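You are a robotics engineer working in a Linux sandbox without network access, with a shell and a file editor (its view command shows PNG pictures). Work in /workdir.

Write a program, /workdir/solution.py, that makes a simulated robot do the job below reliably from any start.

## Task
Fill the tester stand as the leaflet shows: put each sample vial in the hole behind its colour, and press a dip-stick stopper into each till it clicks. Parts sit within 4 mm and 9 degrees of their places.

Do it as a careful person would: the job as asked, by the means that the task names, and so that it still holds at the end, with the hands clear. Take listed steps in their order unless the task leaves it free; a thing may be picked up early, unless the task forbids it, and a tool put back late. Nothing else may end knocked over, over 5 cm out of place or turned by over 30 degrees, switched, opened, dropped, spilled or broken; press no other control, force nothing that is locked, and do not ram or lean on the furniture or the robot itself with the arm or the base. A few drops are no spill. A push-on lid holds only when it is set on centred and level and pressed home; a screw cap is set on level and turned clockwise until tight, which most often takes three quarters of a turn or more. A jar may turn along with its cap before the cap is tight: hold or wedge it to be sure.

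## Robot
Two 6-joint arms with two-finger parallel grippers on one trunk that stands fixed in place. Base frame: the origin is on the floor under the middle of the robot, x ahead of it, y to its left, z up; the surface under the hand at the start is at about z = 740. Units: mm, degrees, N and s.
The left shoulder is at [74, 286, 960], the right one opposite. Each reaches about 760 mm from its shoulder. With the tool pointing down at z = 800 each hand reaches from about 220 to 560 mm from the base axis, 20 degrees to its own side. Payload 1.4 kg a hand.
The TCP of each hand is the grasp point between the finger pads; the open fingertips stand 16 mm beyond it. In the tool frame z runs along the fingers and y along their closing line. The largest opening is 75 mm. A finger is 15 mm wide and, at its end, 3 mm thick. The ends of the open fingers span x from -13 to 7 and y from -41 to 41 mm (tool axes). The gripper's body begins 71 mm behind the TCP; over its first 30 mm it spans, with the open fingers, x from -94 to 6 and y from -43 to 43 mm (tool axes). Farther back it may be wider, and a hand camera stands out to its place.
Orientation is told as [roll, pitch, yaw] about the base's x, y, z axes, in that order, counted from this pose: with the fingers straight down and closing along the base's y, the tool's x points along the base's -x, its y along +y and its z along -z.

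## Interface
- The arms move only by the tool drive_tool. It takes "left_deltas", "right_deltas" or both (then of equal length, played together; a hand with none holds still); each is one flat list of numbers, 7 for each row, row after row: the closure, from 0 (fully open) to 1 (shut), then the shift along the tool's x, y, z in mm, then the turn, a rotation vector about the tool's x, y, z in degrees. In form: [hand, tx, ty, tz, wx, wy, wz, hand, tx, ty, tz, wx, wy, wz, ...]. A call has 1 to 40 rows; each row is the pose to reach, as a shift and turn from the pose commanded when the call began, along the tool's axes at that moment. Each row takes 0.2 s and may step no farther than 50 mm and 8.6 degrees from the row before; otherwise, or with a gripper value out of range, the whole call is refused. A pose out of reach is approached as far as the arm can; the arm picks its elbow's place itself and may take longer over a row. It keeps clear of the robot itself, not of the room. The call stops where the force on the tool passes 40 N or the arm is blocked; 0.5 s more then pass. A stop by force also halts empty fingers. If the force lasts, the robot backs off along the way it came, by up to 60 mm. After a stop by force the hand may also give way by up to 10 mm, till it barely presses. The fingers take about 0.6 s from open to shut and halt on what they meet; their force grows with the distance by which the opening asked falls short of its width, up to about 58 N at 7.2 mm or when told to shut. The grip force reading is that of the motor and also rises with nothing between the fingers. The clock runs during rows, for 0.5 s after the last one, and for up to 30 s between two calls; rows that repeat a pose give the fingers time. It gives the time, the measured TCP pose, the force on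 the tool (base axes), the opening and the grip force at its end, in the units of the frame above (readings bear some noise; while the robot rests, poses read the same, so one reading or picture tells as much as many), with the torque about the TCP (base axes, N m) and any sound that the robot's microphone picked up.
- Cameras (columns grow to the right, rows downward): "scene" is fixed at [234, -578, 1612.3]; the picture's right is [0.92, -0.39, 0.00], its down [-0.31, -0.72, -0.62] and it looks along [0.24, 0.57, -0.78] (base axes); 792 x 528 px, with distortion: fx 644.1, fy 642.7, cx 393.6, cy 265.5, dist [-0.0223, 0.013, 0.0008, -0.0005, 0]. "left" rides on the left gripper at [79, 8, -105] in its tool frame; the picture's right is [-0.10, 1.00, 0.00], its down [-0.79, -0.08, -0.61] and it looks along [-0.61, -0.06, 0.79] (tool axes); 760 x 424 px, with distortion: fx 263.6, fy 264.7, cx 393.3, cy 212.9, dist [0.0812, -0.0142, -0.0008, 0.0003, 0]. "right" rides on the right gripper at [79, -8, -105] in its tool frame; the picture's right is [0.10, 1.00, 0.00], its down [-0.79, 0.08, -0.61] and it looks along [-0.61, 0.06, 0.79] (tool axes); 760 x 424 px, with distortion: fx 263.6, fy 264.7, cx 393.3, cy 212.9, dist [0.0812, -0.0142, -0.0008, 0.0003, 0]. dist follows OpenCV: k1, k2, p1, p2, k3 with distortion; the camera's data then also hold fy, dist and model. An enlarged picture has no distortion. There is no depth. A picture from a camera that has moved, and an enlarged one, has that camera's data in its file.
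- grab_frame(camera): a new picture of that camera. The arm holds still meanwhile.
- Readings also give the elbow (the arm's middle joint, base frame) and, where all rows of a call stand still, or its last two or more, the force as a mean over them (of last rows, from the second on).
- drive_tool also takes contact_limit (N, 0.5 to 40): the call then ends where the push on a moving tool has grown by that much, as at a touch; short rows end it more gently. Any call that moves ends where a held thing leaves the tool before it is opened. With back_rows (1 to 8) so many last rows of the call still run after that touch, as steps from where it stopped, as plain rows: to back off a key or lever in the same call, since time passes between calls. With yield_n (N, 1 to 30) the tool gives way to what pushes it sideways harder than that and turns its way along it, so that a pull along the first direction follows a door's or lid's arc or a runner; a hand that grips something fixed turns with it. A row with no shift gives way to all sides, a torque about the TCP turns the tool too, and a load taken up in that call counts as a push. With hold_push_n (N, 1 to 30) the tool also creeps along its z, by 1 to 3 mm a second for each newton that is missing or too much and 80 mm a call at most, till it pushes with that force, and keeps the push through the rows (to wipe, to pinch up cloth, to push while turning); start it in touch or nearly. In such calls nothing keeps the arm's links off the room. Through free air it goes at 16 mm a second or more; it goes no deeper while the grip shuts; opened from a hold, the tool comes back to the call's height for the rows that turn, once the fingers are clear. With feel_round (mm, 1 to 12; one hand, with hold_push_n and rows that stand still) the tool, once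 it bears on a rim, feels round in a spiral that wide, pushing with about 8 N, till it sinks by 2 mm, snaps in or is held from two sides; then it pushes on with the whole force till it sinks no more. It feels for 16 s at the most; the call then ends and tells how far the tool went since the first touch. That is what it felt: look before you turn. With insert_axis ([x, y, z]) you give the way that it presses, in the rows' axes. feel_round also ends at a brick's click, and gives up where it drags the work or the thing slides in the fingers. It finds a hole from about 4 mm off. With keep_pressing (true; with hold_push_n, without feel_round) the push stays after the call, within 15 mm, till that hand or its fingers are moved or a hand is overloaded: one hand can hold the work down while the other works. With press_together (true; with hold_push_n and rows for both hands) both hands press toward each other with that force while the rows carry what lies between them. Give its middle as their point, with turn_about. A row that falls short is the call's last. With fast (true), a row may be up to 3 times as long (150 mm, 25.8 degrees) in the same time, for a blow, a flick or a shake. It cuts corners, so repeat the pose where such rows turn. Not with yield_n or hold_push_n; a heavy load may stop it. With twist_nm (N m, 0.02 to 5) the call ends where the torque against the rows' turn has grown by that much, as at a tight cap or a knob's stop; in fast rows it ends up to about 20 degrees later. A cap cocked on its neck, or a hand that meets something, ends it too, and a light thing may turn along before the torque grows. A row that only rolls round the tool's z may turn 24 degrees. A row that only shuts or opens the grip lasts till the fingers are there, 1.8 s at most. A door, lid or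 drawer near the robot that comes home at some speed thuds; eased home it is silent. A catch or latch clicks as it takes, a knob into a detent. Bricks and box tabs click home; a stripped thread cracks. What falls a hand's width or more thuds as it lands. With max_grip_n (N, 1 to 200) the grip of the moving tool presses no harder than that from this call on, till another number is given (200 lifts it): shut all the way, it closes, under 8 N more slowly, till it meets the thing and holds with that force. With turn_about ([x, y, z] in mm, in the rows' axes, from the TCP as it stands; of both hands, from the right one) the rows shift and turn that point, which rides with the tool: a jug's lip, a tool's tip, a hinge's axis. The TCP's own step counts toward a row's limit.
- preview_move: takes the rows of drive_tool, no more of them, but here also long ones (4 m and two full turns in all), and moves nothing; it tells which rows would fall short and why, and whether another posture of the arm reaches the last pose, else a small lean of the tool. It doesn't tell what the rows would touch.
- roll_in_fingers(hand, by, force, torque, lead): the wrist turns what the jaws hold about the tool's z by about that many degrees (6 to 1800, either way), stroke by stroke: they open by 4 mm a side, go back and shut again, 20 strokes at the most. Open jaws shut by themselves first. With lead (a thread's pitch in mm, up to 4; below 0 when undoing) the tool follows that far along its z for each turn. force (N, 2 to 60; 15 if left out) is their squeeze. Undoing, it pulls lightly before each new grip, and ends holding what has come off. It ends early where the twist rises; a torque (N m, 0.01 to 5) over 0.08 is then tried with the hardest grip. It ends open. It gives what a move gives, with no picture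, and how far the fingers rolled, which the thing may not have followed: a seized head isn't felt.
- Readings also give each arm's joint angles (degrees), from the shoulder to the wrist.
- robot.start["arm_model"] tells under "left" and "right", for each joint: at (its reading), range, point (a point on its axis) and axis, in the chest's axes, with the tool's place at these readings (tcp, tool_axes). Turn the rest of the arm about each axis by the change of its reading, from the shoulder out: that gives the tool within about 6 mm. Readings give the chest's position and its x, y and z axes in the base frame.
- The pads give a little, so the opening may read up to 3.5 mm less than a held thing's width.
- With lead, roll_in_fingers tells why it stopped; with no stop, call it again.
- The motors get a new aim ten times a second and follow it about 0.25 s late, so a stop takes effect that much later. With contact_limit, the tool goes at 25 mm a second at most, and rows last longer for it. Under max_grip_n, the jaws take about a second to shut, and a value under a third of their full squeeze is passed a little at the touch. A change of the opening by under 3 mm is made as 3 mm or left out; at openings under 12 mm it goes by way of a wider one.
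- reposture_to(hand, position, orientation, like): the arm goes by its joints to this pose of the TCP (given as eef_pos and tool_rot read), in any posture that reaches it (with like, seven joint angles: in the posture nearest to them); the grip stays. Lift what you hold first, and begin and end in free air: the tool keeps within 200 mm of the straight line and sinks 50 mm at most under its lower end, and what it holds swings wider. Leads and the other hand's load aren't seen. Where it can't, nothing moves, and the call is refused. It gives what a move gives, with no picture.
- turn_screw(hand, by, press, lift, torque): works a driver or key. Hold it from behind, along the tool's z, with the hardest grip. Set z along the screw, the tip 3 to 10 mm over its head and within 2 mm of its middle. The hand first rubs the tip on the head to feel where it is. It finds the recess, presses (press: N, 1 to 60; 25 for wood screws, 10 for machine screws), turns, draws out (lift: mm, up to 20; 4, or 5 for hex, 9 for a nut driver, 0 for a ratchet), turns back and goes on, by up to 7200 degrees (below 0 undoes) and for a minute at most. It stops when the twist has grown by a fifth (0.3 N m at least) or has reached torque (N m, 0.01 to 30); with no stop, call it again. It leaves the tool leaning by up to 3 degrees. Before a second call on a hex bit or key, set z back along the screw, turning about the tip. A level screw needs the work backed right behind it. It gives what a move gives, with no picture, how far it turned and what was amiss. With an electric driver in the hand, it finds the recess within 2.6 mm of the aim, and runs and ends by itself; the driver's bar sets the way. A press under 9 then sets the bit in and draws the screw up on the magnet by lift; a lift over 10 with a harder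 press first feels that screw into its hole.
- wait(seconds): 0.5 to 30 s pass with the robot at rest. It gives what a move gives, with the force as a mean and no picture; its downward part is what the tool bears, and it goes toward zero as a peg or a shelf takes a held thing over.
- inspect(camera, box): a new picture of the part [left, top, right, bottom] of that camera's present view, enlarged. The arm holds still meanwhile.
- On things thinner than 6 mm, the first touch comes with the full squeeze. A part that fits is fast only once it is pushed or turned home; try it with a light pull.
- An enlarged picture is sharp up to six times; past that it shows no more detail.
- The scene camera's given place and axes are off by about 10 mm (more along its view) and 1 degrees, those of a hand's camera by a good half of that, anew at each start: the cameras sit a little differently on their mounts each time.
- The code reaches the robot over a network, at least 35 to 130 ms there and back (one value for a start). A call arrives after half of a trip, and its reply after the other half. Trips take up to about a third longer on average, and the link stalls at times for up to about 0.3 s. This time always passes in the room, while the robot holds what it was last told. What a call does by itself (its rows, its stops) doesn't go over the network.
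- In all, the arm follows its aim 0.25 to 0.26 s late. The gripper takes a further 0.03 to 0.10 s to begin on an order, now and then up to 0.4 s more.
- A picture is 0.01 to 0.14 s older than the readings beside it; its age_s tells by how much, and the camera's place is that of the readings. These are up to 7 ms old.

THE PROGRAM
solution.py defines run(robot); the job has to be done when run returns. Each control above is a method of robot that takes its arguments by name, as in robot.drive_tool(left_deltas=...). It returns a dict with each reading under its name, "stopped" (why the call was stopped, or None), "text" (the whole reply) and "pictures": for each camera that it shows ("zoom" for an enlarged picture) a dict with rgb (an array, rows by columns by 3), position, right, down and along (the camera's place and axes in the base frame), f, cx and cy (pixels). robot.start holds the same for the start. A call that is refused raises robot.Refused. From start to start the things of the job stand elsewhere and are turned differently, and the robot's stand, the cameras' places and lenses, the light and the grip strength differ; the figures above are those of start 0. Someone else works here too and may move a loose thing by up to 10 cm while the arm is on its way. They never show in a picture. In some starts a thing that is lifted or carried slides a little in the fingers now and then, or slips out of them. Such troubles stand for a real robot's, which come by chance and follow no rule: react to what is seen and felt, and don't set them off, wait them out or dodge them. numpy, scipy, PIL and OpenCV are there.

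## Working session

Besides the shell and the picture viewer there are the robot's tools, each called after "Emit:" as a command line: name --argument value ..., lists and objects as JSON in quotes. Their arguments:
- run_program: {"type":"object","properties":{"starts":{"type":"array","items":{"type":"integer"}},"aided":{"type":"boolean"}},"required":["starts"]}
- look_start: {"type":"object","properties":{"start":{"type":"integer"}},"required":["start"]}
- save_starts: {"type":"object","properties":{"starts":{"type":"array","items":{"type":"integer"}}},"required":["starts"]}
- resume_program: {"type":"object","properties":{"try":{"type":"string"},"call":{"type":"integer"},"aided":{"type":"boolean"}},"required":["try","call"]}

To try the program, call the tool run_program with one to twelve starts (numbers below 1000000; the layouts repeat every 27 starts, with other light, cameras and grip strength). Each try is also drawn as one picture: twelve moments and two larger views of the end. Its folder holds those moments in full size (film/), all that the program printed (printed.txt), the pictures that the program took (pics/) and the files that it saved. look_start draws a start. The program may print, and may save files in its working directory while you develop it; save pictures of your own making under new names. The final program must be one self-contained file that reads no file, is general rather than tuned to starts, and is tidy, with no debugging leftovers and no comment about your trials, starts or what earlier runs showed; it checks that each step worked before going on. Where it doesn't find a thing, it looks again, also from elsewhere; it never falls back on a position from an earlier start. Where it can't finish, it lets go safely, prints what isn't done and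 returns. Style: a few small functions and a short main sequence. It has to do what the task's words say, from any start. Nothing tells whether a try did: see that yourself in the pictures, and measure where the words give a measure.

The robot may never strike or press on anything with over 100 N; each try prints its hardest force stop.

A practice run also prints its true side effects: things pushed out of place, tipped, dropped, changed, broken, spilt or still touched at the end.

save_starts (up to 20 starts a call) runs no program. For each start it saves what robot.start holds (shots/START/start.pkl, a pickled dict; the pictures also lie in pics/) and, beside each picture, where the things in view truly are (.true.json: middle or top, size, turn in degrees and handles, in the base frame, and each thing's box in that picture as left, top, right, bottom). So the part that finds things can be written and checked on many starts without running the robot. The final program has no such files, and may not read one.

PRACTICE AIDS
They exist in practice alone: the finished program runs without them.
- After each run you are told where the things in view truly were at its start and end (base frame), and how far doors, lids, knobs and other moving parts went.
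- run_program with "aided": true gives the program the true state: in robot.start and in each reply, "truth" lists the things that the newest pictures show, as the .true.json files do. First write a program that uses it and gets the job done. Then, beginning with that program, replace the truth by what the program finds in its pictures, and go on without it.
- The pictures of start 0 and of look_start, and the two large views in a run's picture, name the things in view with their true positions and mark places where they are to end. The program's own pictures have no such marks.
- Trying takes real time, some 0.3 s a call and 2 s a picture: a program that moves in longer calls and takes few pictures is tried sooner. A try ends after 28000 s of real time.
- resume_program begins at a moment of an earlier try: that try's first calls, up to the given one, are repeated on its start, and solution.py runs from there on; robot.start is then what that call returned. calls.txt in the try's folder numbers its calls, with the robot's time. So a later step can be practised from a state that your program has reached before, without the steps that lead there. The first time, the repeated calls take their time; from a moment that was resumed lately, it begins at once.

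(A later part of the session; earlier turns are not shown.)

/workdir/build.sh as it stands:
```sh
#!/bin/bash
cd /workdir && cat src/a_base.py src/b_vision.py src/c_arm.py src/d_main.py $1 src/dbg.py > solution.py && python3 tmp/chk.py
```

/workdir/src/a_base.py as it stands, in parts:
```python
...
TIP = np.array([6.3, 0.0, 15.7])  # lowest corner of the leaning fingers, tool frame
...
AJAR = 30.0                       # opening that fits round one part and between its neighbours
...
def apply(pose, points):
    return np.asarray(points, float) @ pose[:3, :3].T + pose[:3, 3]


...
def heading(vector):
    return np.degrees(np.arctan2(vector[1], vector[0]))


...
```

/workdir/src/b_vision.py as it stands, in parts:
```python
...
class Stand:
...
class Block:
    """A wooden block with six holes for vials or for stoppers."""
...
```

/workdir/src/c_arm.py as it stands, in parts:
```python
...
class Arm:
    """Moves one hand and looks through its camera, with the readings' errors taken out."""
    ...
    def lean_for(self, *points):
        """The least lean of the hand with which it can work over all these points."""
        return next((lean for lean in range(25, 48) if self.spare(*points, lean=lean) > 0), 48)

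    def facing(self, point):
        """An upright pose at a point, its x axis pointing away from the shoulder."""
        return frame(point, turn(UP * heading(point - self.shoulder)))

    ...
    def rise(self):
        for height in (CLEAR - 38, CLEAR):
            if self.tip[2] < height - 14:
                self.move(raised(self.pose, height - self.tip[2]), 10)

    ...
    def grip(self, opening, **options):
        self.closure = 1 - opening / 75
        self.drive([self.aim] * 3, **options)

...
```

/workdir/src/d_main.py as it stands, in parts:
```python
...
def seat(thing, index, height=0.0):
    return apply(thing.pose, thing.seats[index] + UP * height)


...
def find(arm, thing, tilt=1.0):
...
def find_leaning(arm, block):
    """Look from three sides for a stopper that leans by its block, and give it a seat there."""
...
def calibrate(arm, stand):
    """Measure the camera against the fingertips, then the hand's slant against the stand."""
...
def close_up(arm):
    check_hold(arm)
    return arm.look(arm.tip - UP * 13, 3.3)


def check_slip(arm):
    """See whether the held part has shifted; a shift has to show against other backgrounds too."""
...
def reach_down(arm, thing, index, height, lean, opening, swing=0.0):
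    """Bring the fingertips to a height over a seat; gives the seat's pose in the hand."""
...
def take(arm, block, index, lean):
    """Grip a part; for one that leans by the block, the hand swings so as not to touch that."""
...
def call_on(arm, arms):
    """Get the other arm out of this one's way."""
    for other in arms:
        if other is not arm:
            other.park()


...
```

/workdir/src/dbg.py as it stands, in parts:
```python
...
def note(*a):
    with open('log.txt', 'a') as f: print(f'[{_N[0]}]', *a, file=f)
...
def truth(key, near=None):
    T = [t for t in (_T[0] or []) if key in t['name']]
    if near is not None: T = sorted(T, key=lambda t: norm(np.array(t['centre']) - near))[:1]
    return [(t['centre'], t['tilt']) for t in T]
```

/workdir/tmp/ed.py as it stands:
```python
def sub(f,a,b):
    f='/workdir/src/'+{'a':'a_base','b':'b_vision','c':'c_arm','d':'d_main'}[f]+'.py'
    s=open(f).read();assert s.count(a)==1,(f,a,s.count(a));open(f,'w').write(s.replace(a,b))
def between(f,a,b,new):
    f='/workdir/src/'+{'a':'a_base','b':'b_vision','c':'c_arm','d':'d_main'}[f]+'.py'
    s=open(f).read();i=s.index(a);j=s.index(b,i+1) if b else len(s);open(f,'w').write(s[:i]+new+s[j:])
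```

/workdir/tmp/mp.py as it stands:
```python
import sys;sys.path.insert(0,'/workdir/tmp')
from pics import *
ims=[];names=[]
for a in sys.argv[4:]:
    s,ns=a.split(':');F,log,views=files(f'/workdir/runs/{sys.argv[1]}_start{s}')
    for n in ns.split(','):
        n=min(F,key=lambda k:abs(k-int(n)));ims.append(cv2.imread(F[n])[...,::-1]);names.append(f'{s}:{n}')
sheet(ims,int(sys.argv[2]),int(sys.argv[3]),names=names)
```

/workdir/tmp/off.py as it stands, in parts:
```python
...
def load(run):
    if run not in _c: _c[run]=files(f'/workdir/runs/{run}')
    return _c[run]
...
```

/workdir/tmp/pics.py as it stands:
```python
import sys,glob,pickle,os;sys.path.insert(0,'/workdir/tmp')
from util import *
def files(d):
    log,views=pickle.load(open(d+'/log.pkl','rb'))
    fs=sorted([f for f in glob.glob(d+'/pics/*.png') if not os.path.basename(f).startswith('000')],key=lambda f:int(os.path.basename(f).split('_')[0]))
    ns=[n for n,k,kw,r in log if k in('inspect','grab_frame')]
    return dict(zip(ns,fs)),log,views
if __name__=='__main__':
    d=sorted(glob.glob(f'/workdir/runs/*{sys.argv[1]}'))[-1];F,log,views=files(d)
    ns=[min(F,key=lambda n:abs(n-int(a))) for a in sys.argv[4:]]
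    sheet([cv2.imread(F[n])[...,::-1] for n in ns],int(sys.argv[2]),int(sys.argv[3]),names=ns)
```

```bash
cd /workdir && for s in 20 47 74; do echo == $s; grep -h "miss\|grasp" runs/023_start$s/log.txt | cut -c1-120; done; python3 tmp/mp.py 023 2 760 20:29,37 47:27,29 74:29,31 && python3 - <<'E'
import pickle,numpy as np
np.set_printoptions(precision=1,suppress=True)
for s in (20,47,74):
    log,_=pickle.load(open(f'/workdir/runs/023_start{s}/log.pkl','rb'))
    for n,k,kw,r in log:
        if n<24 or k!='drive_tool': continue
        T=r.get('truth') or []
        d=[t for t in T if 'dip' in t['name']]
        if d:
            t=max(d,key=lambda t:t['tilt'])
            print(s,n,k,t['centre'],t['tilt'], np.array(r.get('right_eef_pos',[0])), r.get('right_width'),r['clock'])
E
```

```text
== 20
[23]     miss 36 [1.7 8.4 0.2] [ 0.4 -0.5 -0.1]
[25]     miss 20 [4.  0.9 2.7] [-0.2 -0.7 -0.9]
[27]     miss 20 [2.8 0.6 1.1] [-0.7 -0.8 -1.1]
[29]     miss 8 [1.8 0.2 2.8] [-0.7 -0.9 -1.8]
[31]     miss 0 [1.5 0.  2.1] [-0.8 -0.8 -2.2]
[33]     miss 0 [ 1.5 -0.1  2.1] [-0.8 -0.7 -2.6]
[35]     miss 0 [ 1.5 -0.2  2. ] [-0.8 -0.6 -3. ]
[37]     miss 0 [ 1.3 -0.1  1.1] [-0.7 -0.7 -3. ]
[38] grasp [ 6.8  0.7 18.4] [-1.  -0.7  2.6]
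== 47
[23]     miss 36 [-0.4  8.9  2.4] [ 0.8 -0.5 -0.6]
[25]     miss 20 [1.3 3.  3.3] [ 0.6 -1.  -1.5]
[27]     miss 8 [2.  0.4 2.9] [ 0.  -0.9 -2.1]
[29]     miss 0 [0.1 0.  1.6] [-0.  -0.8 -2.2]
[30] grasp [ 6.3  0.  19.3] [-1.8 -0.   3.1]
== 74
[23]     miss 36 [1.9 6.7 0.9] [ 0.4 -0.3 -0.5]
[25]     miss 20 [3.1 2.1 2.6] [-0.1 -0.8 -1.4]
[27]     miss 8 [1.9 0.7 1.6] [-0.4 -0.9 -1.8]
[29]     miss 0 [1.6 0.6 1.7] [-0.6 -1.1 -2.2]
[31]     miss 0 [1.1 0.5 1.2] [-0.6 -1.3 -2.4]
[32] grasp [ 7.   0.1 18.4] [-0.8 -0.1  2.7]
20 24 drive_tool [534.0, -256.0, 772.0] 11 [ 536.5 -263.7  831.6] 30.4 32.6
20 26 drive_tool [534.0, -256.0, 772.0] 11 [ 535.4 -264.3  830.1] 30.4 33.7
20 28 drive_tool [534.0, -256.0, 772.0] 11 [ 534.3 -264.5  819.8] 30.4 35.0
20 30 drive_tool [534.0, -256.0, 772.0] 11 [ 534.1 -265.   811.2] 30.4 36.4
20 32 drive_tool [534.0, -256.0, 772.0] 11 [ 534.1 -265.1  811.1] 30.4 37.5
20 34 drive_tool [534.0, -256.0, 772.0] 11 [ 534.1 -265.1  811. ] 30.4 38.7
20 36 drive_tool [534.0, -256.0, 772.0] 11 [ 533.8 -264.7  809.9] 30.4 39.8
20 38 drive_tool [557.0, -312.0, 747.0] 90 [ 533.3 -265.   808. ] 0.0 42.7
47 24 drive_tool [534.0, -256.0, 772.0] 11 [ 533.6 -261.9  832.4] 29.9 30.8
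47 26 drive_tool [534.0, -256.0, 772.0] 11 [ 534.4 -264.2  820. ] 29.9 32.0
47 28 drive_tool [534.0, -256.0, 772.0] 11 [ 532.7 -264.3  810.5] 29.9 33.3
47 30 drive_tool [583.0, -259.0, 747.0] 90 [ 533.4 -264.9  809.5] 0.0 35.8
74 24 drive_tool [534.0, -256.0, 772.0] 11 [ 533.1 -262.   833.9] 30.1 32.5
74 26 drive_tool [534.0, -256.0, 772.0] 11 [ 531.8 -263.9  820.9] 30.1 33.8
74 28 drive_tool [534.0, -256.0, 772.0] 11 [ 531.5 -263.7  813. ] 30.1 35.1
74 30 drive_tool [534.0, -256.0, 772.0] 11 [ 530.9 -263.6  812.6] 30.1 36.2
74 32 drive_tool [501.0, -288.0, 764.0] 180 [ 530.7 -265.2  810.8] 0.0 38.7
```

View /workdir/tmp/a.png

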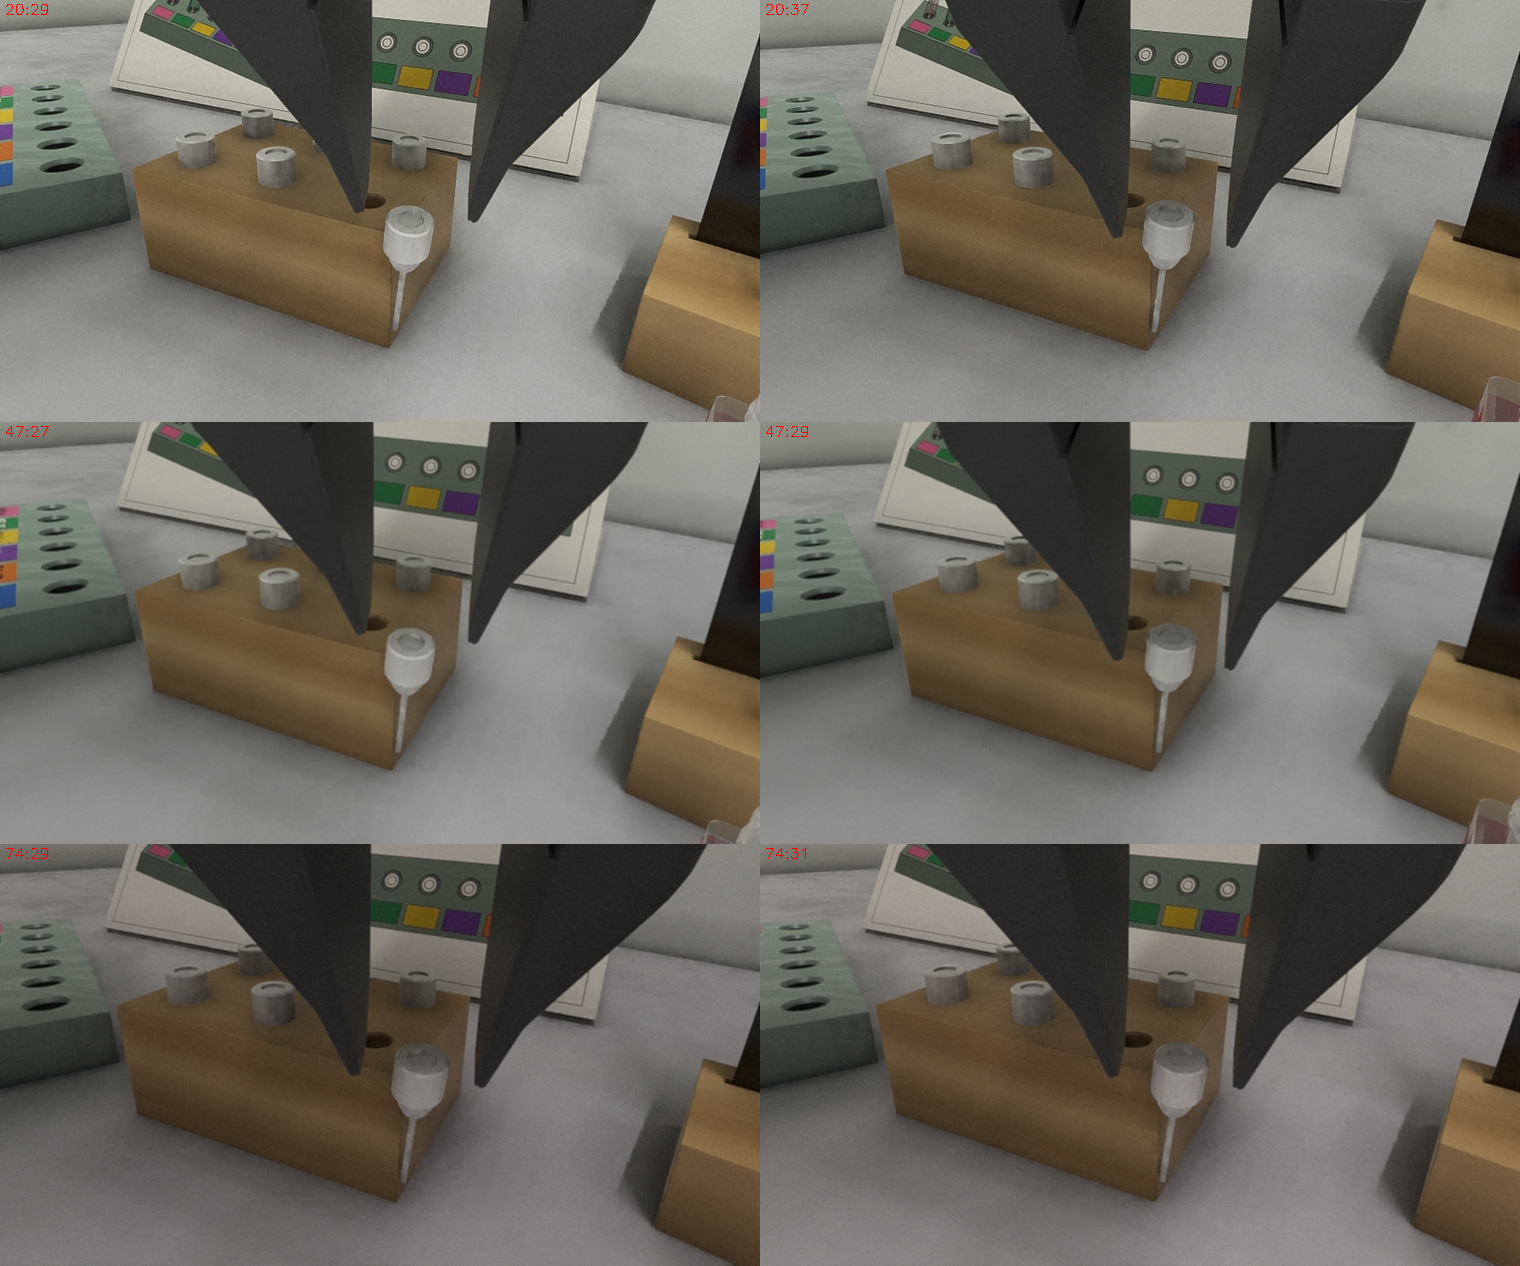

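```bash
cd /workdir && python3 - <<'E'
exec(open('tmp/ed.py').read())
between('d','def take','def lower','''def take(arm, block, index, lean):
    """Grip a part. One beside the block may sink at a touch: it is gripped low, facing the block."""
    height, swing = block.kind.grasp, 0
    if index >= len(block.holes):
        height, swing = -7, heading(apply(inv(arm.facing(seat(block, index))), block.pose[:3, 3]))
    pose = reach_down(arm, block, index, height, lean, AJAR, np.clip(swing, -45, 45))
    arm.grip(0, max_grip_n=25)
    note('grasp', pose[:3, 3], apply(inv(pose), TIP))
    pose[1, 3] = 0
    arm.held, arm.clicked = block.kind(block.parts[index], pose, close_up(arm)), False
    block.shades.remove(block.parts.pop(index))


''')
E
cat > tmp/x_lean1.py <<'E'

def run(robot):
    arms = left, right = Arm(robot, "left"), Arm(robot, "right")
    stand = Stand()
    arm, block = right, Block(Stopper, 46, 46, 6.1, ["white"] * 6)
    call_on(arm, arms)
    calibrate(arm, stand)
    find(arm, block)
    find_leaning(arm, block)
    take(arm, block, 6, max(30, arm.lean_for(seat(block, 6))))
    arm.rise()
    note(truth('dip', arm.tip))
    check_slip(arm)
E
./build.sh tmp/x_lean1.py
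```

```text
(no output)
```

Emit:
run_program --starts '[20,47]' --aided true

```text
start 20: the program ran to its end; ended at 43 s after 40 calls; force stops 0; side effects: none; picture: runs/024_start20/film.png
truly, at the start (base frame, mm): marble tester stand middle [530.0, 13.0, 753.0], turned -109.0 degrees; pink sample vial middle [398.0, 152.0, 768.0], turned -62.0 degrees; green sample vial middle [382.0, 100.0, 768.0], turned -62.0 degrees; yellow sample vial middle [380.0, 185.0, 768.0], turned -62.0 degrees; purple sample vial middle [346.0, 167.0, 768.0], turned -62.0 degrees; orange sample vial middle [416.0, 118.0, 768.0], turned -62.0 degrees; blue sample vial middle [364.0, 134.0, 768.0], turned -62.0 degrees; dip-stick stopper middle [530.0, -158.0, 772.0], turned -77.0 degrees; dip-stick stopper middle [538.0, -195.0, 772.0], turned -77.0 degrees; dip-stick stopper middle [534.0, -256.0, 772.0], turned 33.0 degrees; dip-stick stopper middle [567.0, -149.0, 772.0], turned -77.0 degrees; dip-stick stopper middle [576.0, -186.0, 772.0], turned -77.0 degrees; dip-stick stopper middle [584.0, -224.0, 772.0], turned -77.0 degrees; vial block middle [381.0, 143.0, 748.0], turned -62.0 degrees; yellow roll-on bottle middle [445.0, -460.0, 773.0], turned -90.0 degrees; purple roll-on bottle middle [445.0, -404.0, 773.0], turned -90.0 degrees
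truly, at the end (base frame, mm): marble tester stand middle [530.0, 13.0, 753.0], turned -109.0 degrees; pink sample vial middle [398.0, 152.0, 768.0], turned -62.0 degrees; green sample vial middle [382.0, 100.0, 768.0], turned -62.0 degrees; yellow sample vial middle [380.0, 185.0, 768.0], turned -62.0 degrees; purple sample vial middle [346.0, 167.0, 768.0], turned -62.0 degrees; orange sample vial middle [416.0, 118.0, 768.0], turned -62.0 degrees; blue sample vial middle [364.0, 134.0, 768.0], turned -62.0 degrees; dip-stick stopper middle [532.0, -158.0, 772.0], turned -74.0 degrees; dip-stick stopper middle [542.0, -194.0, 772.0], turned -75.0 degrees; dip-stick stopper middle [474.0, -278.0, 747.0], turned 107.0 degrees; dip-stick stopper middle [568.0, -148.0, 772.0], turned -74.0 degrees; dip-stick stopper middle [578.0, -184.0, 772.0], turned -76.0 degrees; dip-stick stopper middle [589.0, -221.0, 772.0], turned -76.0 degrees; stopper block middle [561.0, -189.0, 763.0], turned -74.0 degrees; red roll-on bottle middle [505.0, -348.0, 773.0], turned -90.0 degrees; blue roll-on bottle middle [445.0, -348.0, 773.0], turned -90.0 degrees
CRASH Trouble('the part is not in the fingers')

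start 47: the program ran to its end; ended at 36 s after 32 calls; force stops 0; side effects: tester plug block is still touched; tester plug is still touched; picture: runs/024_start47/film.png
truly, at the start (base frame, mm): marble tester stand middle [530.0, 13.0, 753.0], turned -109.0 degrees; pink sample vial middle [398.0, 152.0, 768.0], turned -62.0 degrees; green sample vial middle [382.0, 100.0, 768.0], turned -62.0 degrees; yellow sample vial middle [380.0, 185.0, 768.0], turned -62.0 degrees; purple sample vial middle [346.0, 167.0, 768.0], turned -62.0 degrees; orange sample vial middle [416.0, 118.0, 768.0], turned -62.0 degrees; blue sample vial middle [364.0, 134.0, 768.0], turned -62.0 degrees; dip-stick stopper middle [530.0, -158.0, 772.0], turned -77.0 degrees; dip-stick stopper middle [538.0, -195.0, 772.0], turned -77.0 degrees; dip-stick stopper middle [534.0, -256.0, 772.0], turned 33.0 degrees; dip-stick stopper middle [567.0, -149.0, 772.0], turned -77.0 degrees; dip-stick stopper middle [576.0, -186.0, 772.0], turned -77.0 degrees; dip-stick stopper middle [584.0, -224.0, 772.0], turned -77.0 degrees; yellow roll-on bottle middle [445.0, -460.0, 773.0], turned -90.0 degrees; purple roll-on bottle middle [445.0, -404.0, 773.0], turned -90.0 degrees; green roll-on bottle middle [505.0, -460.0, 773.0], turned -90.0 degrees
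truly, at the end (base frame, mm): marble tester stand middle [530.0, 13.0, 753.0], turned -109.0 degrees; pink sample vial middle [398.0, 152.0, 768.0], turned -62.0 degrees; green sample vial middle [382.0, 100.0, 768.0], turned -62.0 degrees; yellow sample vial middle [380.0, 185.0, 768.0], turned -62.0 degrees; purple sample vial middle [346.0, 167.0, 768.0], turned -62.0 degrees; orange sample vial middle [416.0, 118.0, 768.0], turned -62.0 degrees; blue sample vial middle [364.0, 134.0, 768.0], turned -62.0 degrees; dip-stick stopper middle [531.0, -159.0, 772.0], turned -75.0 degrees; dip-stick stopper middle [540.0, -196.0, 772.0], turned -75.0 degrees; dip-stick stopper middle [527.0, -266.0, 765.0], turned -168.0 degrees; dip-stick stopper middle [567.0, -150.0, 772.0], turned -75.0 degrees; dip-stick stopper middle [577.0, -186.0, 772.0], turned -75.0 degrees; dip-stick stopper middle [587.0, -223.0, 772.0], turned -75.0 degrees; stopper block middle [559.0, -191.0, 763.0], turned -75.0 degrees; red roll-on bottle middle [505.0, -348.0, 773.0], turned -90.0 degrees; pink roll-on bottle middle [505.0, -404.0, 773.0], turned -90.0 degrees
CRASH Trouble('the part is not in the fingers')
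```

```bash
cd /workdir && python3 - <<'E'
import pickle,numpy as np,glob
for d in sorted(glob.glob('runs/0*_start20')+glob.glob('runs/0*_start47')+glob.glob('runs/0*_start74')):
    try: log,_=pickle.load(open(d+'/log.pkl','rb'))
    except Exception as e: continue
    seen=[]
    for n,k,kw,r in log:
        for t in r.get('truth') or []:
            if 'dip' in t['name'] and t['tilt']>60 and (not seen or seen[-1][1]!=t['centre']): seen.append((n,t['centre'],t['yaw']))
    print(d,seen)
log,_=pickle.load(open('runs/019_start20/log.pkl','rb'))
S={}
for n,k,kw,r in log:
    for t in r.get('truth') or []:
        if 'dip' not in t['name'] and 'sample' not in t['name']: S.setdefault(t['name'],t)
for t in S.values(): print(t)
E
ls shots/20/pics
```

```text
runs/014_start20 []
runs/018_start20 []
runs/019_start20 [(216, [561.0, -326.0, 747.0], -53.0)]
runs/020_start20 []
runs/020_start47 []
runs/020_start74 []
runs/021_start20 [(28, [549.0, -280.0, 747.0], 53.0)]
runs/021_start47 [(32, [586.0, -289.0, 747.0], 115.0)]
runs/021_start74 [(28, [571.0, -264.0, 747.0], 103.0), (29, [573.0, -273.0, 747.0], -74.0), (30, [574.0, -276.0, 747.0], -74.0)]
runs/022_start20 [(34, [568.0, -254.0, 747.0], 108.0)]
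runs/022_start47 [(30, [438.0, -287.0, 747.0], 105.0)]
runs/022_start74 [(30, [567.0, -257.0, 747.0], -73.0)]
runs/023_start20 [(38, [557.0, -312.0, 747.0], -62.0)]
runs/023_start47 [(30, [583.0, -259.0, 747.0], -76.0)]
runs/023_start74 [(32, [501.0, -288.0, 764.0], -136.0)]
runs/024_start20 [(40, [474.0, -278.0, 747.0], 107.0)]
runs/024_start47 [(32, [527.0, -266.0, 765.0], -168.0)]
{'name': 'marble tester stand', 'centre': [530.0, 13.0, 753.0], 'size': [216.0, 64.0, 26.0], 'yaw': -109.0, 'tilt': 0, 'foot_top_z': [740.0, 766.0]}
{'name': 'yellow roll-on bottle', 'centre': [445.0, -460.0, 773.0], 'size': [20.0, 20.0, 67.0], 'yaw': -90.0, 'tilt': 0, 'foot_top_z': [740.0, 807.0]}
{'name': 'purple roll-on bottle', 'centre': [445.0, -404.0, 773.0], 'size': [20.0, 20.0, 67.0], 'yaw': -90.0, 'tilt': 0, 'foot_top_z': [740.0, 807.0]}
{'name': 'blue roll-on bottle', 'centre': [445.0, -348.0, 773.0], 'size': [20.0, 20.0, 67.0], 'yaw': -90.0, 'tilt': 0, 'foot_top_z': [740.0, 807.0]}
{'name': 'red roll-on bottle', 'centre': [505.0, -348.0, 773.0], 'size': [20.0, 20.0, 67.0], 'yaw': -90.0, 'tilt': 0, 'foot_top_z': [740.0, 807.0]}
{'name': 'stopper block', 'centre': [557.0, -191.0, 763.0], 'size': [110.0, 72.0, 46.0], 'yaw': -77.0, 'tilt': 0, 'foot_top_z': [740.0, 786.0]}
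{'name': 'vial block', 'centre': [381.0, 143.0, 748.0], 'size': [110.0, 72.0, 16.0], 'yaw': -62.0, 'tilt': 0, 'foot_top_z': [740.0, 756.0]}
{'name': 'tester stand leaflet', 'centre': [771.0, -39.0, 873.0], 'size': [420.0, 193.0, 265.0], 'yaw': -79.0, 'tilt': 0, 'foot_top_z': [740.0, 1005.0]}
000_left.json
000_left.png
000_left.true.json
000_right.json
000_right.png
000_right.true.json
000_scene.json
000_scene.png
000_scene.true.json
```

View /workdir/runs/024_start20/film.png

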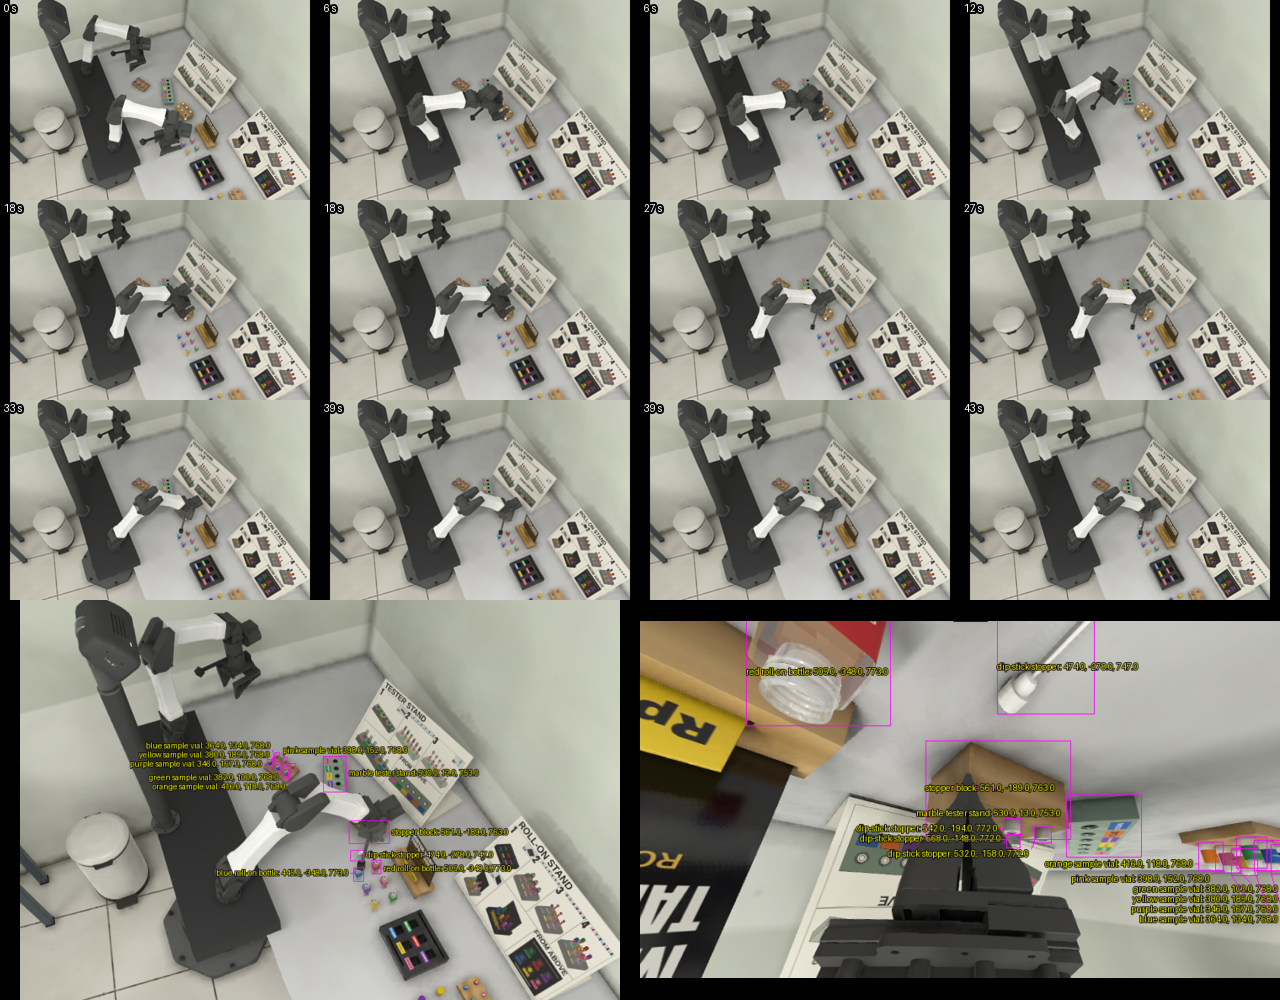

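```bash
cd /workdir && cat > solution.py <<'E'
def run(robot):
    for w in (26,22,19,16,13):
        r=robot.drive_tool(right_deltas=[1-w/75,0,0,0,0,0,0]*2)
        t=max([t for t in r['truth'] if 'dip' in t['name']],key=lambda t:t['tilt'])
        print(w,r['right_width'],t['centre'],t['tilt'],r['right_eef_pos'])
E
```

```text
(no output)
```

Emit:
resume_program --try "023_start47" --call 29 --aided true

```text
start 47: the program ran to its end; ended at 38 s after 5 calls; force stops 0; side effects: none; picture: runs/025_start47/film.png
truly, at the start (base frame, mm): marble tester stand middle [530.0, 13.0, 753.0], turned -109.0 degrees; pink sample vial middle [398.0, 152.0, 768.0], turned -62.0 degrees; green sample vial middle [382.0, 100.0, 768.0], turned -62.0 degrees; yellow sample vial middle [380.0, 185.0, 768.0], turned -62.0 degrees; purple sample vial middle [346.0, 167.0, 768.0], turned -62.0 degrees; orange sample vial middle [416.0, 118.0, 768.0], turned -62.0 degrees; blue sample vial middle [364.0, 134.0, 768.0], turned -62.0 degrees; dip-stick stopper middle [530.0, -158.0, 772.0], turned -77.0 degrees; dip-stick stopper middle [538.0, -195.0, 772.0], turned -77.0 degrees; dip-stick stopper middle [534.0, -256.0, 772.0], turned 33.0 degrees; dip-stick stopper middle [567.0, -149.0, 772.0], turned -77.0 degrees; dip-stick stopper middle [576.0, -186.0, 772.0], turned -77.0 degrees; dip-stick stopper middle [584.0, -224.0, 772.0], turned -77.0 degrees; yellow roll-on bottle middle [445.0, -460.0, 773.0], turned -90.0 degrees; purple roll-on bottle middle [445.0, -404.0, 773.0], turned -90.0 degrees; green roll-on bottle middle [505.0, -460.0, 773.0], turned -90.0 degrees
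truly, at the end (base frame, mm): marble tester stand middle [530.0, 13.0, 753.0], turned -109.0 degrees; pink sample vial middle [398.0, 152.0, 768.0], turned -62.0 degrees; green sample vial middle [382.0, 100.0, 768.0], turned -62.0 degrees; yellow sample vial middle [380.0, 185.0, 768.0], turned -62.0 degrees; purple sample vial middle [346.0, 167.0, 768.0], turned -62.0 degrees; orange sample vial middle [416.0, 118.0, 768.0], turned -62.0 degrees; blue sample vial middle [364.0, 134.0, 768.0], turned -62.0 degrees; dip-stick stopper middle [530.0, -158.0, 772.0], turned -77.0 degrees; dip-stick stopper middle [538.0, -195.0, 772.0], turned -77.0 degrees; dip-stick stopper middle [481.0, -251.0, 747.0], turned 82.0 degrees; dip-stick stopper middle [567.0, -149.0, 772.0], turned -77.0 degrees; dip-stick stopper middle [576.0, -186.0, 772.0], turned -77.0 degrees; dip-stick stopper middle [584.0, -224.0, 772.0], turned -77.0 degrees; stopper block middle [557.0, -191.0, 763.0], turned -77.0 degrees; red roll-on bottle middle [505.0, -348.0, 773.0], turned -90.0 degrees; pink roll-on bottle middle [505.0, -404.0, 773.0], turned -90.0 degrees
26 25.8 [534.0, -256.0, 772.0] 11 [533.0, -265.1, 810.6]
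22 22.0 [534.0, -256.0, 772.0] 11 [533.4, -264.7, 810.0]
19 18.8 [534.0, -256.0, 772.0] 11 [532.8, -264.7, 809.3]
16 15.9 [481.0, -251.0, 747.0] 90 [532.9, -264.4, 809.3]
13 12.8 [481.0, -251.0, 747.0] 90 [532.8, -264.9, 809.2]
```

```bash
cd /workdir && cat > solution.py <<'E'
def run(robot):
    for w in (0,):
        r=robot.drive_tool(right_deltas=[1-w/75,0,0,0,0,0,0]*2)
        t=max([t for t in r['truth'] if 'dip' in t['name']],key=lambda t:t['tilt'])
        print(w,r['right_width'],t['centre'],t['tilt'],r['right_eef_pos'])
E
```

```text
(no output)
```

Emit:
resume_program --try "023_start47" --call 29 --aided true

```text
start 47: the program ran to its end; ended at 35 s after 1 calls; force stops 0; side effects: tester plug is still touched; picture: runs/026_start47/film.png
truly, at the start (base frame, mm): marble tester stand middle [530.0, 13.0, 753.0], turned -109.0 degrees; pink sample vial middle [398.0, 152.0, 768.0], turned -62.0 degrees; green sample vial middle [382.0, 100.0, 768.0], turned -62.0 degrees; yellow sample vial middle [380.0, 185.0, 768.0], turned -62.0 degrees; purple sample vial middle [346.0, 167.0, 768.0], turned -62.0 degrees; orange sample vial middle [416.0, 118.0, 768.0], turned -62.0 degrees; blue sample vial middle [364.0, 134.0, 768.0], turned -62.0 degrees; dip-stick stopper middle [530.0, -158.0, 772.0], turned -77.0 degrees; dip-stick stopper middle [538.0, -195.0, 772.0], turned -77.0 degrees; dip-stick stopper middle [534.0, -256.0, 772.0], turned 33.0 degrees; dip-stick stopper middle [567.0, -149.0, 772.0], turned -77.0 degrees; dip-stick stopper middle [576.0, -186.0, 772.0], turned -77.0 degrees; dip-stick stopper middle [584.0, -224.0, 772.0], turned -77.0 degrees; yellow roll-on bottle middle [445.0, -460.0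, 773.0], turned -90.0 degrees; purple roll-on bottle middle [445.0, -404.0, 773.0], turned -90.0 degrees; green roll-on bottle middle [505.0, -460.0, 773.0], turned -90.0 degrees
truly, at the end (base frame, mm): marble tester stand middle [530.0, 13.0, 753.0], turned -109.0 degrees; pink sample vial middle [398.0, 152.0, 768.0], turned -62.0 degrees; green sample vial middle [382.0, 100.0, 768.0], turned -62.0 degrees; yellow sample vial middle [380.0, 185.0, 768.0], turned -62.0 degrees; purple sample vial middle [346.0, 167.0, 768.0], turned -62.0 degrees; orange sample vial middle [416.0, 118.0, 768.0], turned -62.0 degrees; blue sample vial middle [364.0, 134.0, 768.0], turned -62.0 degrees; dip-stick stopper middle [530.0, -158.0, 772.0], turned -77.0 degrees; dip-stick stopper middle [538.0, -195.0, 772.0], turned -77.0 degrees; dip-stick stopper middle [537.0, -259.0, 771.0], turned 39.0 degrees; dip-stick stopper middle [567.0, -149.0, 772.0], turned -77.0 degrees; dip-stick stopper middle [576.0, -186.0, 772.0], turned -77.0 degrees; dip-stick stopper middle [584.0, -224.0, 772.0], turned -77.0 degrees; stopper block middle [557.0, -191.0, 763.0], turned -77.0 degrees; red roll-on bottle middle [505.0, -348.0, 773.0], turned -90.0 degrees; price card middle [590.0, -400.0, 772.0], turned -90.0 degrees
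0 12.5 [537.0, -259.0, 771.0] 14 [532.9, -264.3, 810.3]
```

```bash
cd /workdir && python3 - <<'E'
exec(open('tmp/ed.py').read())
between('d','def take','def lower','''def take(arm, block, index, lean):
    """Grip a part. One that only leans is easily upset: it is snatched, with the hand clear of the block."""
    swing, squeeze = 0, 25
    if index >= len(block.holes):
        swing, squeeze = heading(apply(inv(arm.facing(seat(block, index))), block.pose[:3, 3])), 200
    pose = reach_down(arm, block, index, block.kind.grasp, lean, AJAR, np.clip(swing, -30, 30))
    arm.grip(0, max_grip_n=squeeze)
    note('grasp', pose[:3, 3], apply(inv(pose), TIP))
    pose[1, 3] = 0
    arm.held, arm.clicked = block.kind(block.parts[index], pose, close_up(arm)), False
    block.shades.remove(block.parts.pop(index))


''')
E
./build.sh tmp/x_lean1.py
```

```text
(no output)
```

Emit:
run_program --starts '[20,74,101,128]' --aided true

```text
start 20: the program ran to its end; ended at 48 s after 44 calls; force stops 0; side effects: tester plug is still touched; picture: runs/027_start20/film.png
truly, at the start (base frame, mm): marble tester stand middle [530.0, 13.0, 753.0], turned -109.0 degrees; pink sample vial middle [398.0, 152.0, 768.0], turned -62.0 degrees; green sample vial middle [382.0, 100.0, 768.0], turned -62.0 degrees; yellow sample vial middle [380.0, 185.0, 768.0], turned -62.0 degrees; purple sample vial middle [346.0, 167.0, 768.0], turned -62.0 degrees; orange sample vial middle [416.0, 118.0, 768.0], turned -62.0 degrees; blue sample vial middle [364.0, 134.0, 768.0], turned -62.0 degrees; dip-stick stopper middle [530.0, -158.0, 772.0], turned -77.0 degrees; dip-stick stopper middle [538.0, -195.0, 772.0], turned -77.0 degrees; dip-stick stopper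 middle [534.0, -256.0, 772.0], turned 33.0 degrees; dip-stick stopper middle [567.0, -149.0, 772.0], turned -77.0 degrees; dip-stick stopper middle [576.0, -186.0, 772.0], turned -77.0 degrees; dip-stick stopper middle [584.0, -224.0, 772.0], turned -77.0 degrees; vial block middle [381.0, 143.0, 748.0], turned -62.0 degrees; yellow roll-on bottle middle [445.0, -460.0, 773.0], turned -90.0 degrees; purple roll-on bottle middle [445.0, -404.0, 773.0], turned -90.0 degrees
truly, at the end (base frame, mm): marble tester stand middle [530.0, 13.0, 753.0], turned -109.0 degrees; pink sample vial middle [398.0, 152.0, 768.0], turned -62.0 degrees; green sample vial middle [382.0, 100.0, 768.0], turned -62.0 degrees; yellow sample vial middle [380.0, 185.0, 768.0], turned -62.0 degrees; purple sample vial middle [346.0, 167.0, 768.0], turned -62.0 degrees; orange sample vial middle [416.0, 118.0, 768.0], turned -62.0 degrees; blue sample vial middle [364.0, 134.0, 768.0], turned -62.0 degrees; dip-stick stopper middle [530.0, -158.0, 772.0], turned -77.0 degrees; dip-stick stopper middle [538.0, -195.0, 772.0], turned -77.0 degrees; dip-stick stopper middle [509.0, -263.0, 852.0], turned 38.0 degrees; dip-stick stopper middle [567.0, -149.0, 772.0], turned -77.0 degrees; dip-stick stopper middle [576.0, -186.0, 772.0], turned -77.0 degrees; dip-stick stopper middle [584.0, -224.0, 772.0], turned -77.0 degrees; red roll-on bottle middle [505.0, -348.0, 773.0], turned -90.0 degrees; blue roll-on bottle middle [445.0, -348.0, 773.0], turned -90.0 degrees; stopper block middle [557.0, -191.0, 763.0], turned -77.0 degrees

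start 74: the program ran to its end; ended at 52 s after 50 calls; force stops 0; side effects: tester plug is still touched; picture: runs/027_start74/film.png
truly, at the start (base frame, mm): marble tester stand middle [530.0, 13.0, 753.0], turned -109.0 degrees; pink sample vial middle [398.0, 152.0, 768.0], turned -62.0 degrees; green sample vial middle [382.0, 100.0, 768.0], turned -62.0 degrees; yellow sample vial middle [380.0, 185.0, 768.0], turned -62.0 degrees; purple sample vial middle [346.0, 167.0, 768.0], turned -62.0 degrees; orange sample vial middle [416.0, 118.0, 768.0], turned -62.0 degrees; blue sample vial middle [364.0, 134.0, 768.0], turned -62.0 degrees; dip-stick stopper middle [530.0, -158.0, 772.0], turned -77.0 degrees; dip-stick stopper middle [538.0, -195.0, 772.0], turned -77.0 degrees; dip-stick stopper middle [534.0, -256.0, 772.0], turned 33.0 degrees; dip-stick stopper middle [567.0, -149.0, 772.0], turned -77.0 degrees; dip-stick stopper middle [576.0, -186.0, 772.0], turned -77.0 degrees; dip-stick stopper middle [584.0, -224.0, 772.0], turned -77.0 degrees; vial block middle [381.0, 143.0, 748.0], turned -62.0 degrees; yellow roll-on bottle middle [445.0, -460.0, 773.0], turned -90.0 degrees; purple roll-on bottle middle [445.0, -404.0, 773.0], turned -90.0 degrees
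truly, at the end (base frame, mm): marble tester stand middle [530.0, 13.0, 753.0], turned -109.0 degrees; pink sample vial middle [398.0, 152.0, 768.0], turned -62.0 degrees; green sample vial middle [382.0, 100.0, 768.0], turned -62.0 degrees; yellow sample vial middle [380.0, 185.0, 768.0], turned -62.0 degrees; purple sample vial middle [346.0, 167.0, 768.0], turned -62.0 degrees; orange sample vial middle [416.0, 118.0, 768.0], turned -62.0 degrees; blue sample vial middle [364.0, 134.0, 768.0], turned -62.0 degrees; dip-stick stopper middle [530.0, -158.0, 772.0], turned -77.0 degrees; dip-stick stopper middle [539.0, -195.0, 772.0], turned -77.0 degrees; dip-stick stopper middle [505.0, -258.0, 851.0], turned 34.0 degrees; dip-stick stopper middle [567.0, -149.0, 772.0], turned -77.0 degrees; dip-stick stopper middle [576.0, -186.0, 772.0], turned -77.0 degrees; dip-stick stopper middle [584.0, -223.0, 772.0], turned -77.0 degrees; red roll-on bottle middle [505.0, -348.0, 773.0], turned -90.0 degrees; blue roll-on bottle middle [445.0, -348.0, 773.0], turned -90.0 degrees; stopper block middle [557.0, -191.0, 763.0], turned -77.0 degrees

start 101: the program ran to its end; ended at 49 s after 42 calls; force stops 0; side effects: tester plug is still touched; picture: runs/027_start101/film.png
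truly, at the start (base frame, mm): marble tester stand middle [530.0, 13.0, 753.0], turned -109.0 degrees; pink sample vial middle [398.0, 152.0, 768.0], turned -62.0 degrees; green sample vial middle [382.0, 100.0, 768.0], turned -62.0 degrees; yellow sample vial middle [380.0, 185.0, 768.0], turned -62.0 degrees; purple sample vial middle [346.0, 167.0, 768.0], turned -62.0 degrees; orange sample vial middle [416.0, 118.0, 768.0], turned -62.0 degrees; blue sample vial middle [364.0, 134.0, 768.0], turned -62.0 degrees; dip-stick stopper middle [530.0, -158.0, 772.0], turned -77.0 degrees; dip-stick stopper middle [538.0, -195.0, 772.0], turned -77.0 degrees; dip-stick stopper middle [534.0, -256.0, 772.0], turned 33.0 degrees; dip-stick stopper middle [567.0, -149.0, 772.0], turned -77.0 degrees; dip-stick stopper middle [576.0, -186.0, 772.0], turned -77.0 degrees; dip-stick stopper middle [584.0, -224.0, 772.0], turned -77.0 degrees; yellow roll-on bottle middle [445.0, -460.0, 773.0], turned -90.0 degrees; vial block middle [381.0, 143.0, 748.0], turned -62.0 degrees; purple roll-on bottle middle [445.0, -404.0, 773.0], turned -90.0 degrees
truly, at the end (base frame, mm): marble tester stand middle [530.0, 13.0, 753.0], turned -109.0 degrees; pink sample vial middle [398.0, 152.0, 768.0], turned -62.0 degrees; green sample vial middle [382.0, 100.0, 768.0], turned -62.0 degrees; yellow sample vial middle [380.0, 185.0, 768.0], turned -62.0 degrees; purple sample vial middle [346.0, 167.0, 768.0], turned -62.0 degrees; orange sample vial middle [416.0, 118.0, 768.0], turned -62.0 degrees; blue sample vial middle [364.0, 134.0, 768.0], turned -62.0 degrees; dip-stick stopper middle [530.0, -158.0, 772.0], turned -77.0 degrees; dip-stick stopper middle [538.0,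 -195.0, 772.0], turned -77.0 degrees; dip-stick stopper middle [510.0, -263.0, 854.0], turned 43.0 degrees; dip-stick stopper middle [567.0, -149.0, 772.0], turned -77.0 degrees; dip-stick stopper middle [576.0, -186.0, 772.0], turned -77.0 degrees; dip-stick stopper middle [584.0, -224.0, 772.0], turned -77.0 degrees; red roll-on bottle middle [505.0, -348.0, 773.0], turned -90.0 degrees; blue roll-on bottle middle [445.0, -348.0, 773.0], turned -90.0 degrees; stopper block middle [557.0, -191.0, 763.0], turned -77.0 degrees

start 128: the program ran to its end; ended at 48 s after 46 calls; force stops 0; side effects: tester plug is still touched; picture: runs/027_start128/film.png
truly, at the start (base frame, mm): marble tester stand middle [530.0, 13.0, 753.0], turned -109.0 degrees; pink sample vial middle [398.0, 152.0, 768.0], turned -62.0 degrees; green sample vial middle [382.0, 100.0, 768.0], turned -62.0 degrees; yellow sample vial middle [380.0, 185.0, 768.0], turned -62.0 degrees; purple sample vial middle [346.0, 167.0, 768.0], turned -62.0 degrees; orange sample vial middle [416.0, 118.0, 768.0], turned -62.0 degrees; blue sample vial middle [364.0, 134.0, 768.0], turned -62.0 degrees; dip-stick stopper middle [530.0, -158.0, 772.0], turned -77.0 degrees; dip-stick stopper middle [538.0, -195.0, 772.0], turned -77.0 degrees; dip-stick stopper middle [534.0, -256.0, 772.0], turned 33.0 degrees; dip-stick stopper middle [567.0, -149.0, 772.0], turned -77.0 degrees; dip-stick stopper middle [576.0, -186.0, 772.0], turned -77.0 degrees; dip-stick stopper middle [584.0, -224.0, 772.0], turned -77.0 degrees; vial block middle [381.0, 143.0, 748.0], turned -62.0 degrees; blue roll-on bottle middle [445.0, -348.0, 773.0], turned -90.0 degrees; stopper block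 middle [557.0, -191.0, 763.0], turned -77.0 degrees
truly, at the end (base frame, mm): marble tester stand middle [530.0, 13.0, 753.0], turned -109.0 degrees; pink sample vial middle [398.0, 152.0, 768.0], turned -62.0 degrees; green sample vial middle [382.0, 100.0, 768.0], turned -62.0 degrees; yellow sample vial middle [380.0, 185.0, 768.0], turned -62.0 degrees; purple sample vial middle [346.0, 167.0, 768.0], turned -62.0 degrees; orange sample vial middle [416.0, 118.0, 768.0], turned -62.0 degrees; blue sample vial middle [364.0, 134.0, 768.0], turned -62.0 degrees; dip-stick stopper middle [530.0, -158.0, 772.0], turned -77.0 degrees; dip-stick stopper middle [538.0, -195.0, 772.0], turned -77.0 degrees; dip-stick stopper middle [507.0, -261.0, 852.0], turned 42.0 degrees; dip-stick stopper middle [567.0, -149.0, 772.0], turned -77.0 degrees; dip-stick stopper middle [576.0, -186.0, 772.0], turned -77.0 degrees; dip-stick stopper middle [584.0, -224.0, 772.0], turned -77.0 degrees; red roll-on bottle middle [505.0, -348.0, 773.0], turned -90.0 degrees; blue roll-on bottle middle [445.0, -348.0, 773.0], turned -90.0 degrees; stopper block middle [557.0, -191.0, 763.0], turned -77.0 degrees
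```

```bash
cd /workdir && for s in 20 74 101 128; do echo == $s; grep -h -A5 "grasp" runs/027_start$s/log.txt | cut -c1-220; done
```

```text
== 20
[32] grasp [ 6.6  0.8 18.1] [-0.9 -0.8  2.2]
[35] [([532.0, -260.0, 846.0], 10)]
[36]   held [0.9 0.1 1.2] [  1.6 -10.5  -0. ] [([532.0, -260.0, 846.0], 10)] 12.4
[44] EVENT slip [array([  1.2, -10.5]), array([  1.2, -10.5]), array([  1. , -10.3]), array([  1.2, -10.5]), array([  1. , -10.3])]
== 74
[38] grasp [ 5.6  1.5 17.3] [-1.4 -1.4  1. ]
[41] [([530.0, -256.0, 846.0], 11)]
[42]   held [ 1.  -0.1  1.5] [ -0.7 -12.9   0. ] [([530.0, -256.0, 846.0], 11)] 12.3
[50] EVENT slip [array([  1.5, -12.9]), array([  1.5, -12.9]), array([  1.5, -12.9]), array([  1.5, -12.9]), array([  1.5, -12.9])]
== 101
[30] grasp [ 6.2  1.1 18.5] [-1.5 -1.1  2.3]
[33] [([534.0, -260.0, 849.0], 15)]
[34]   held [ 1.1 -0.1  2.1] [ -1.1 -15.4   0. ] [([534.0, -260.0, 849.0], 15)] 12.5
[42] EVENT slip [array([  2.1, -15.4]), array([  2.1, -15.4]), array([  2.1, -15.4]), array([  2.1, -15.1]), array([  2.1, -15.1])]
== 128
[34] grasp [ 5.8 -0.3 19.6] [-2.4  0.3  3.1]
[37] [([533.0, -259.0, 846.0], 15)]
[38]   held [ 1.3 -0.1  1.3] [ -1.2 -15.5  -0. ] [([533.0, -259.0, 846.0], 15)] 12.6
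[46] EVENT slip [array([  1.3, -15.5]), array([  1.3, -15.2]), array([  1.3, -15.5]), array([  1.3, -15.2]), array([  1.3, -15.2])]
```

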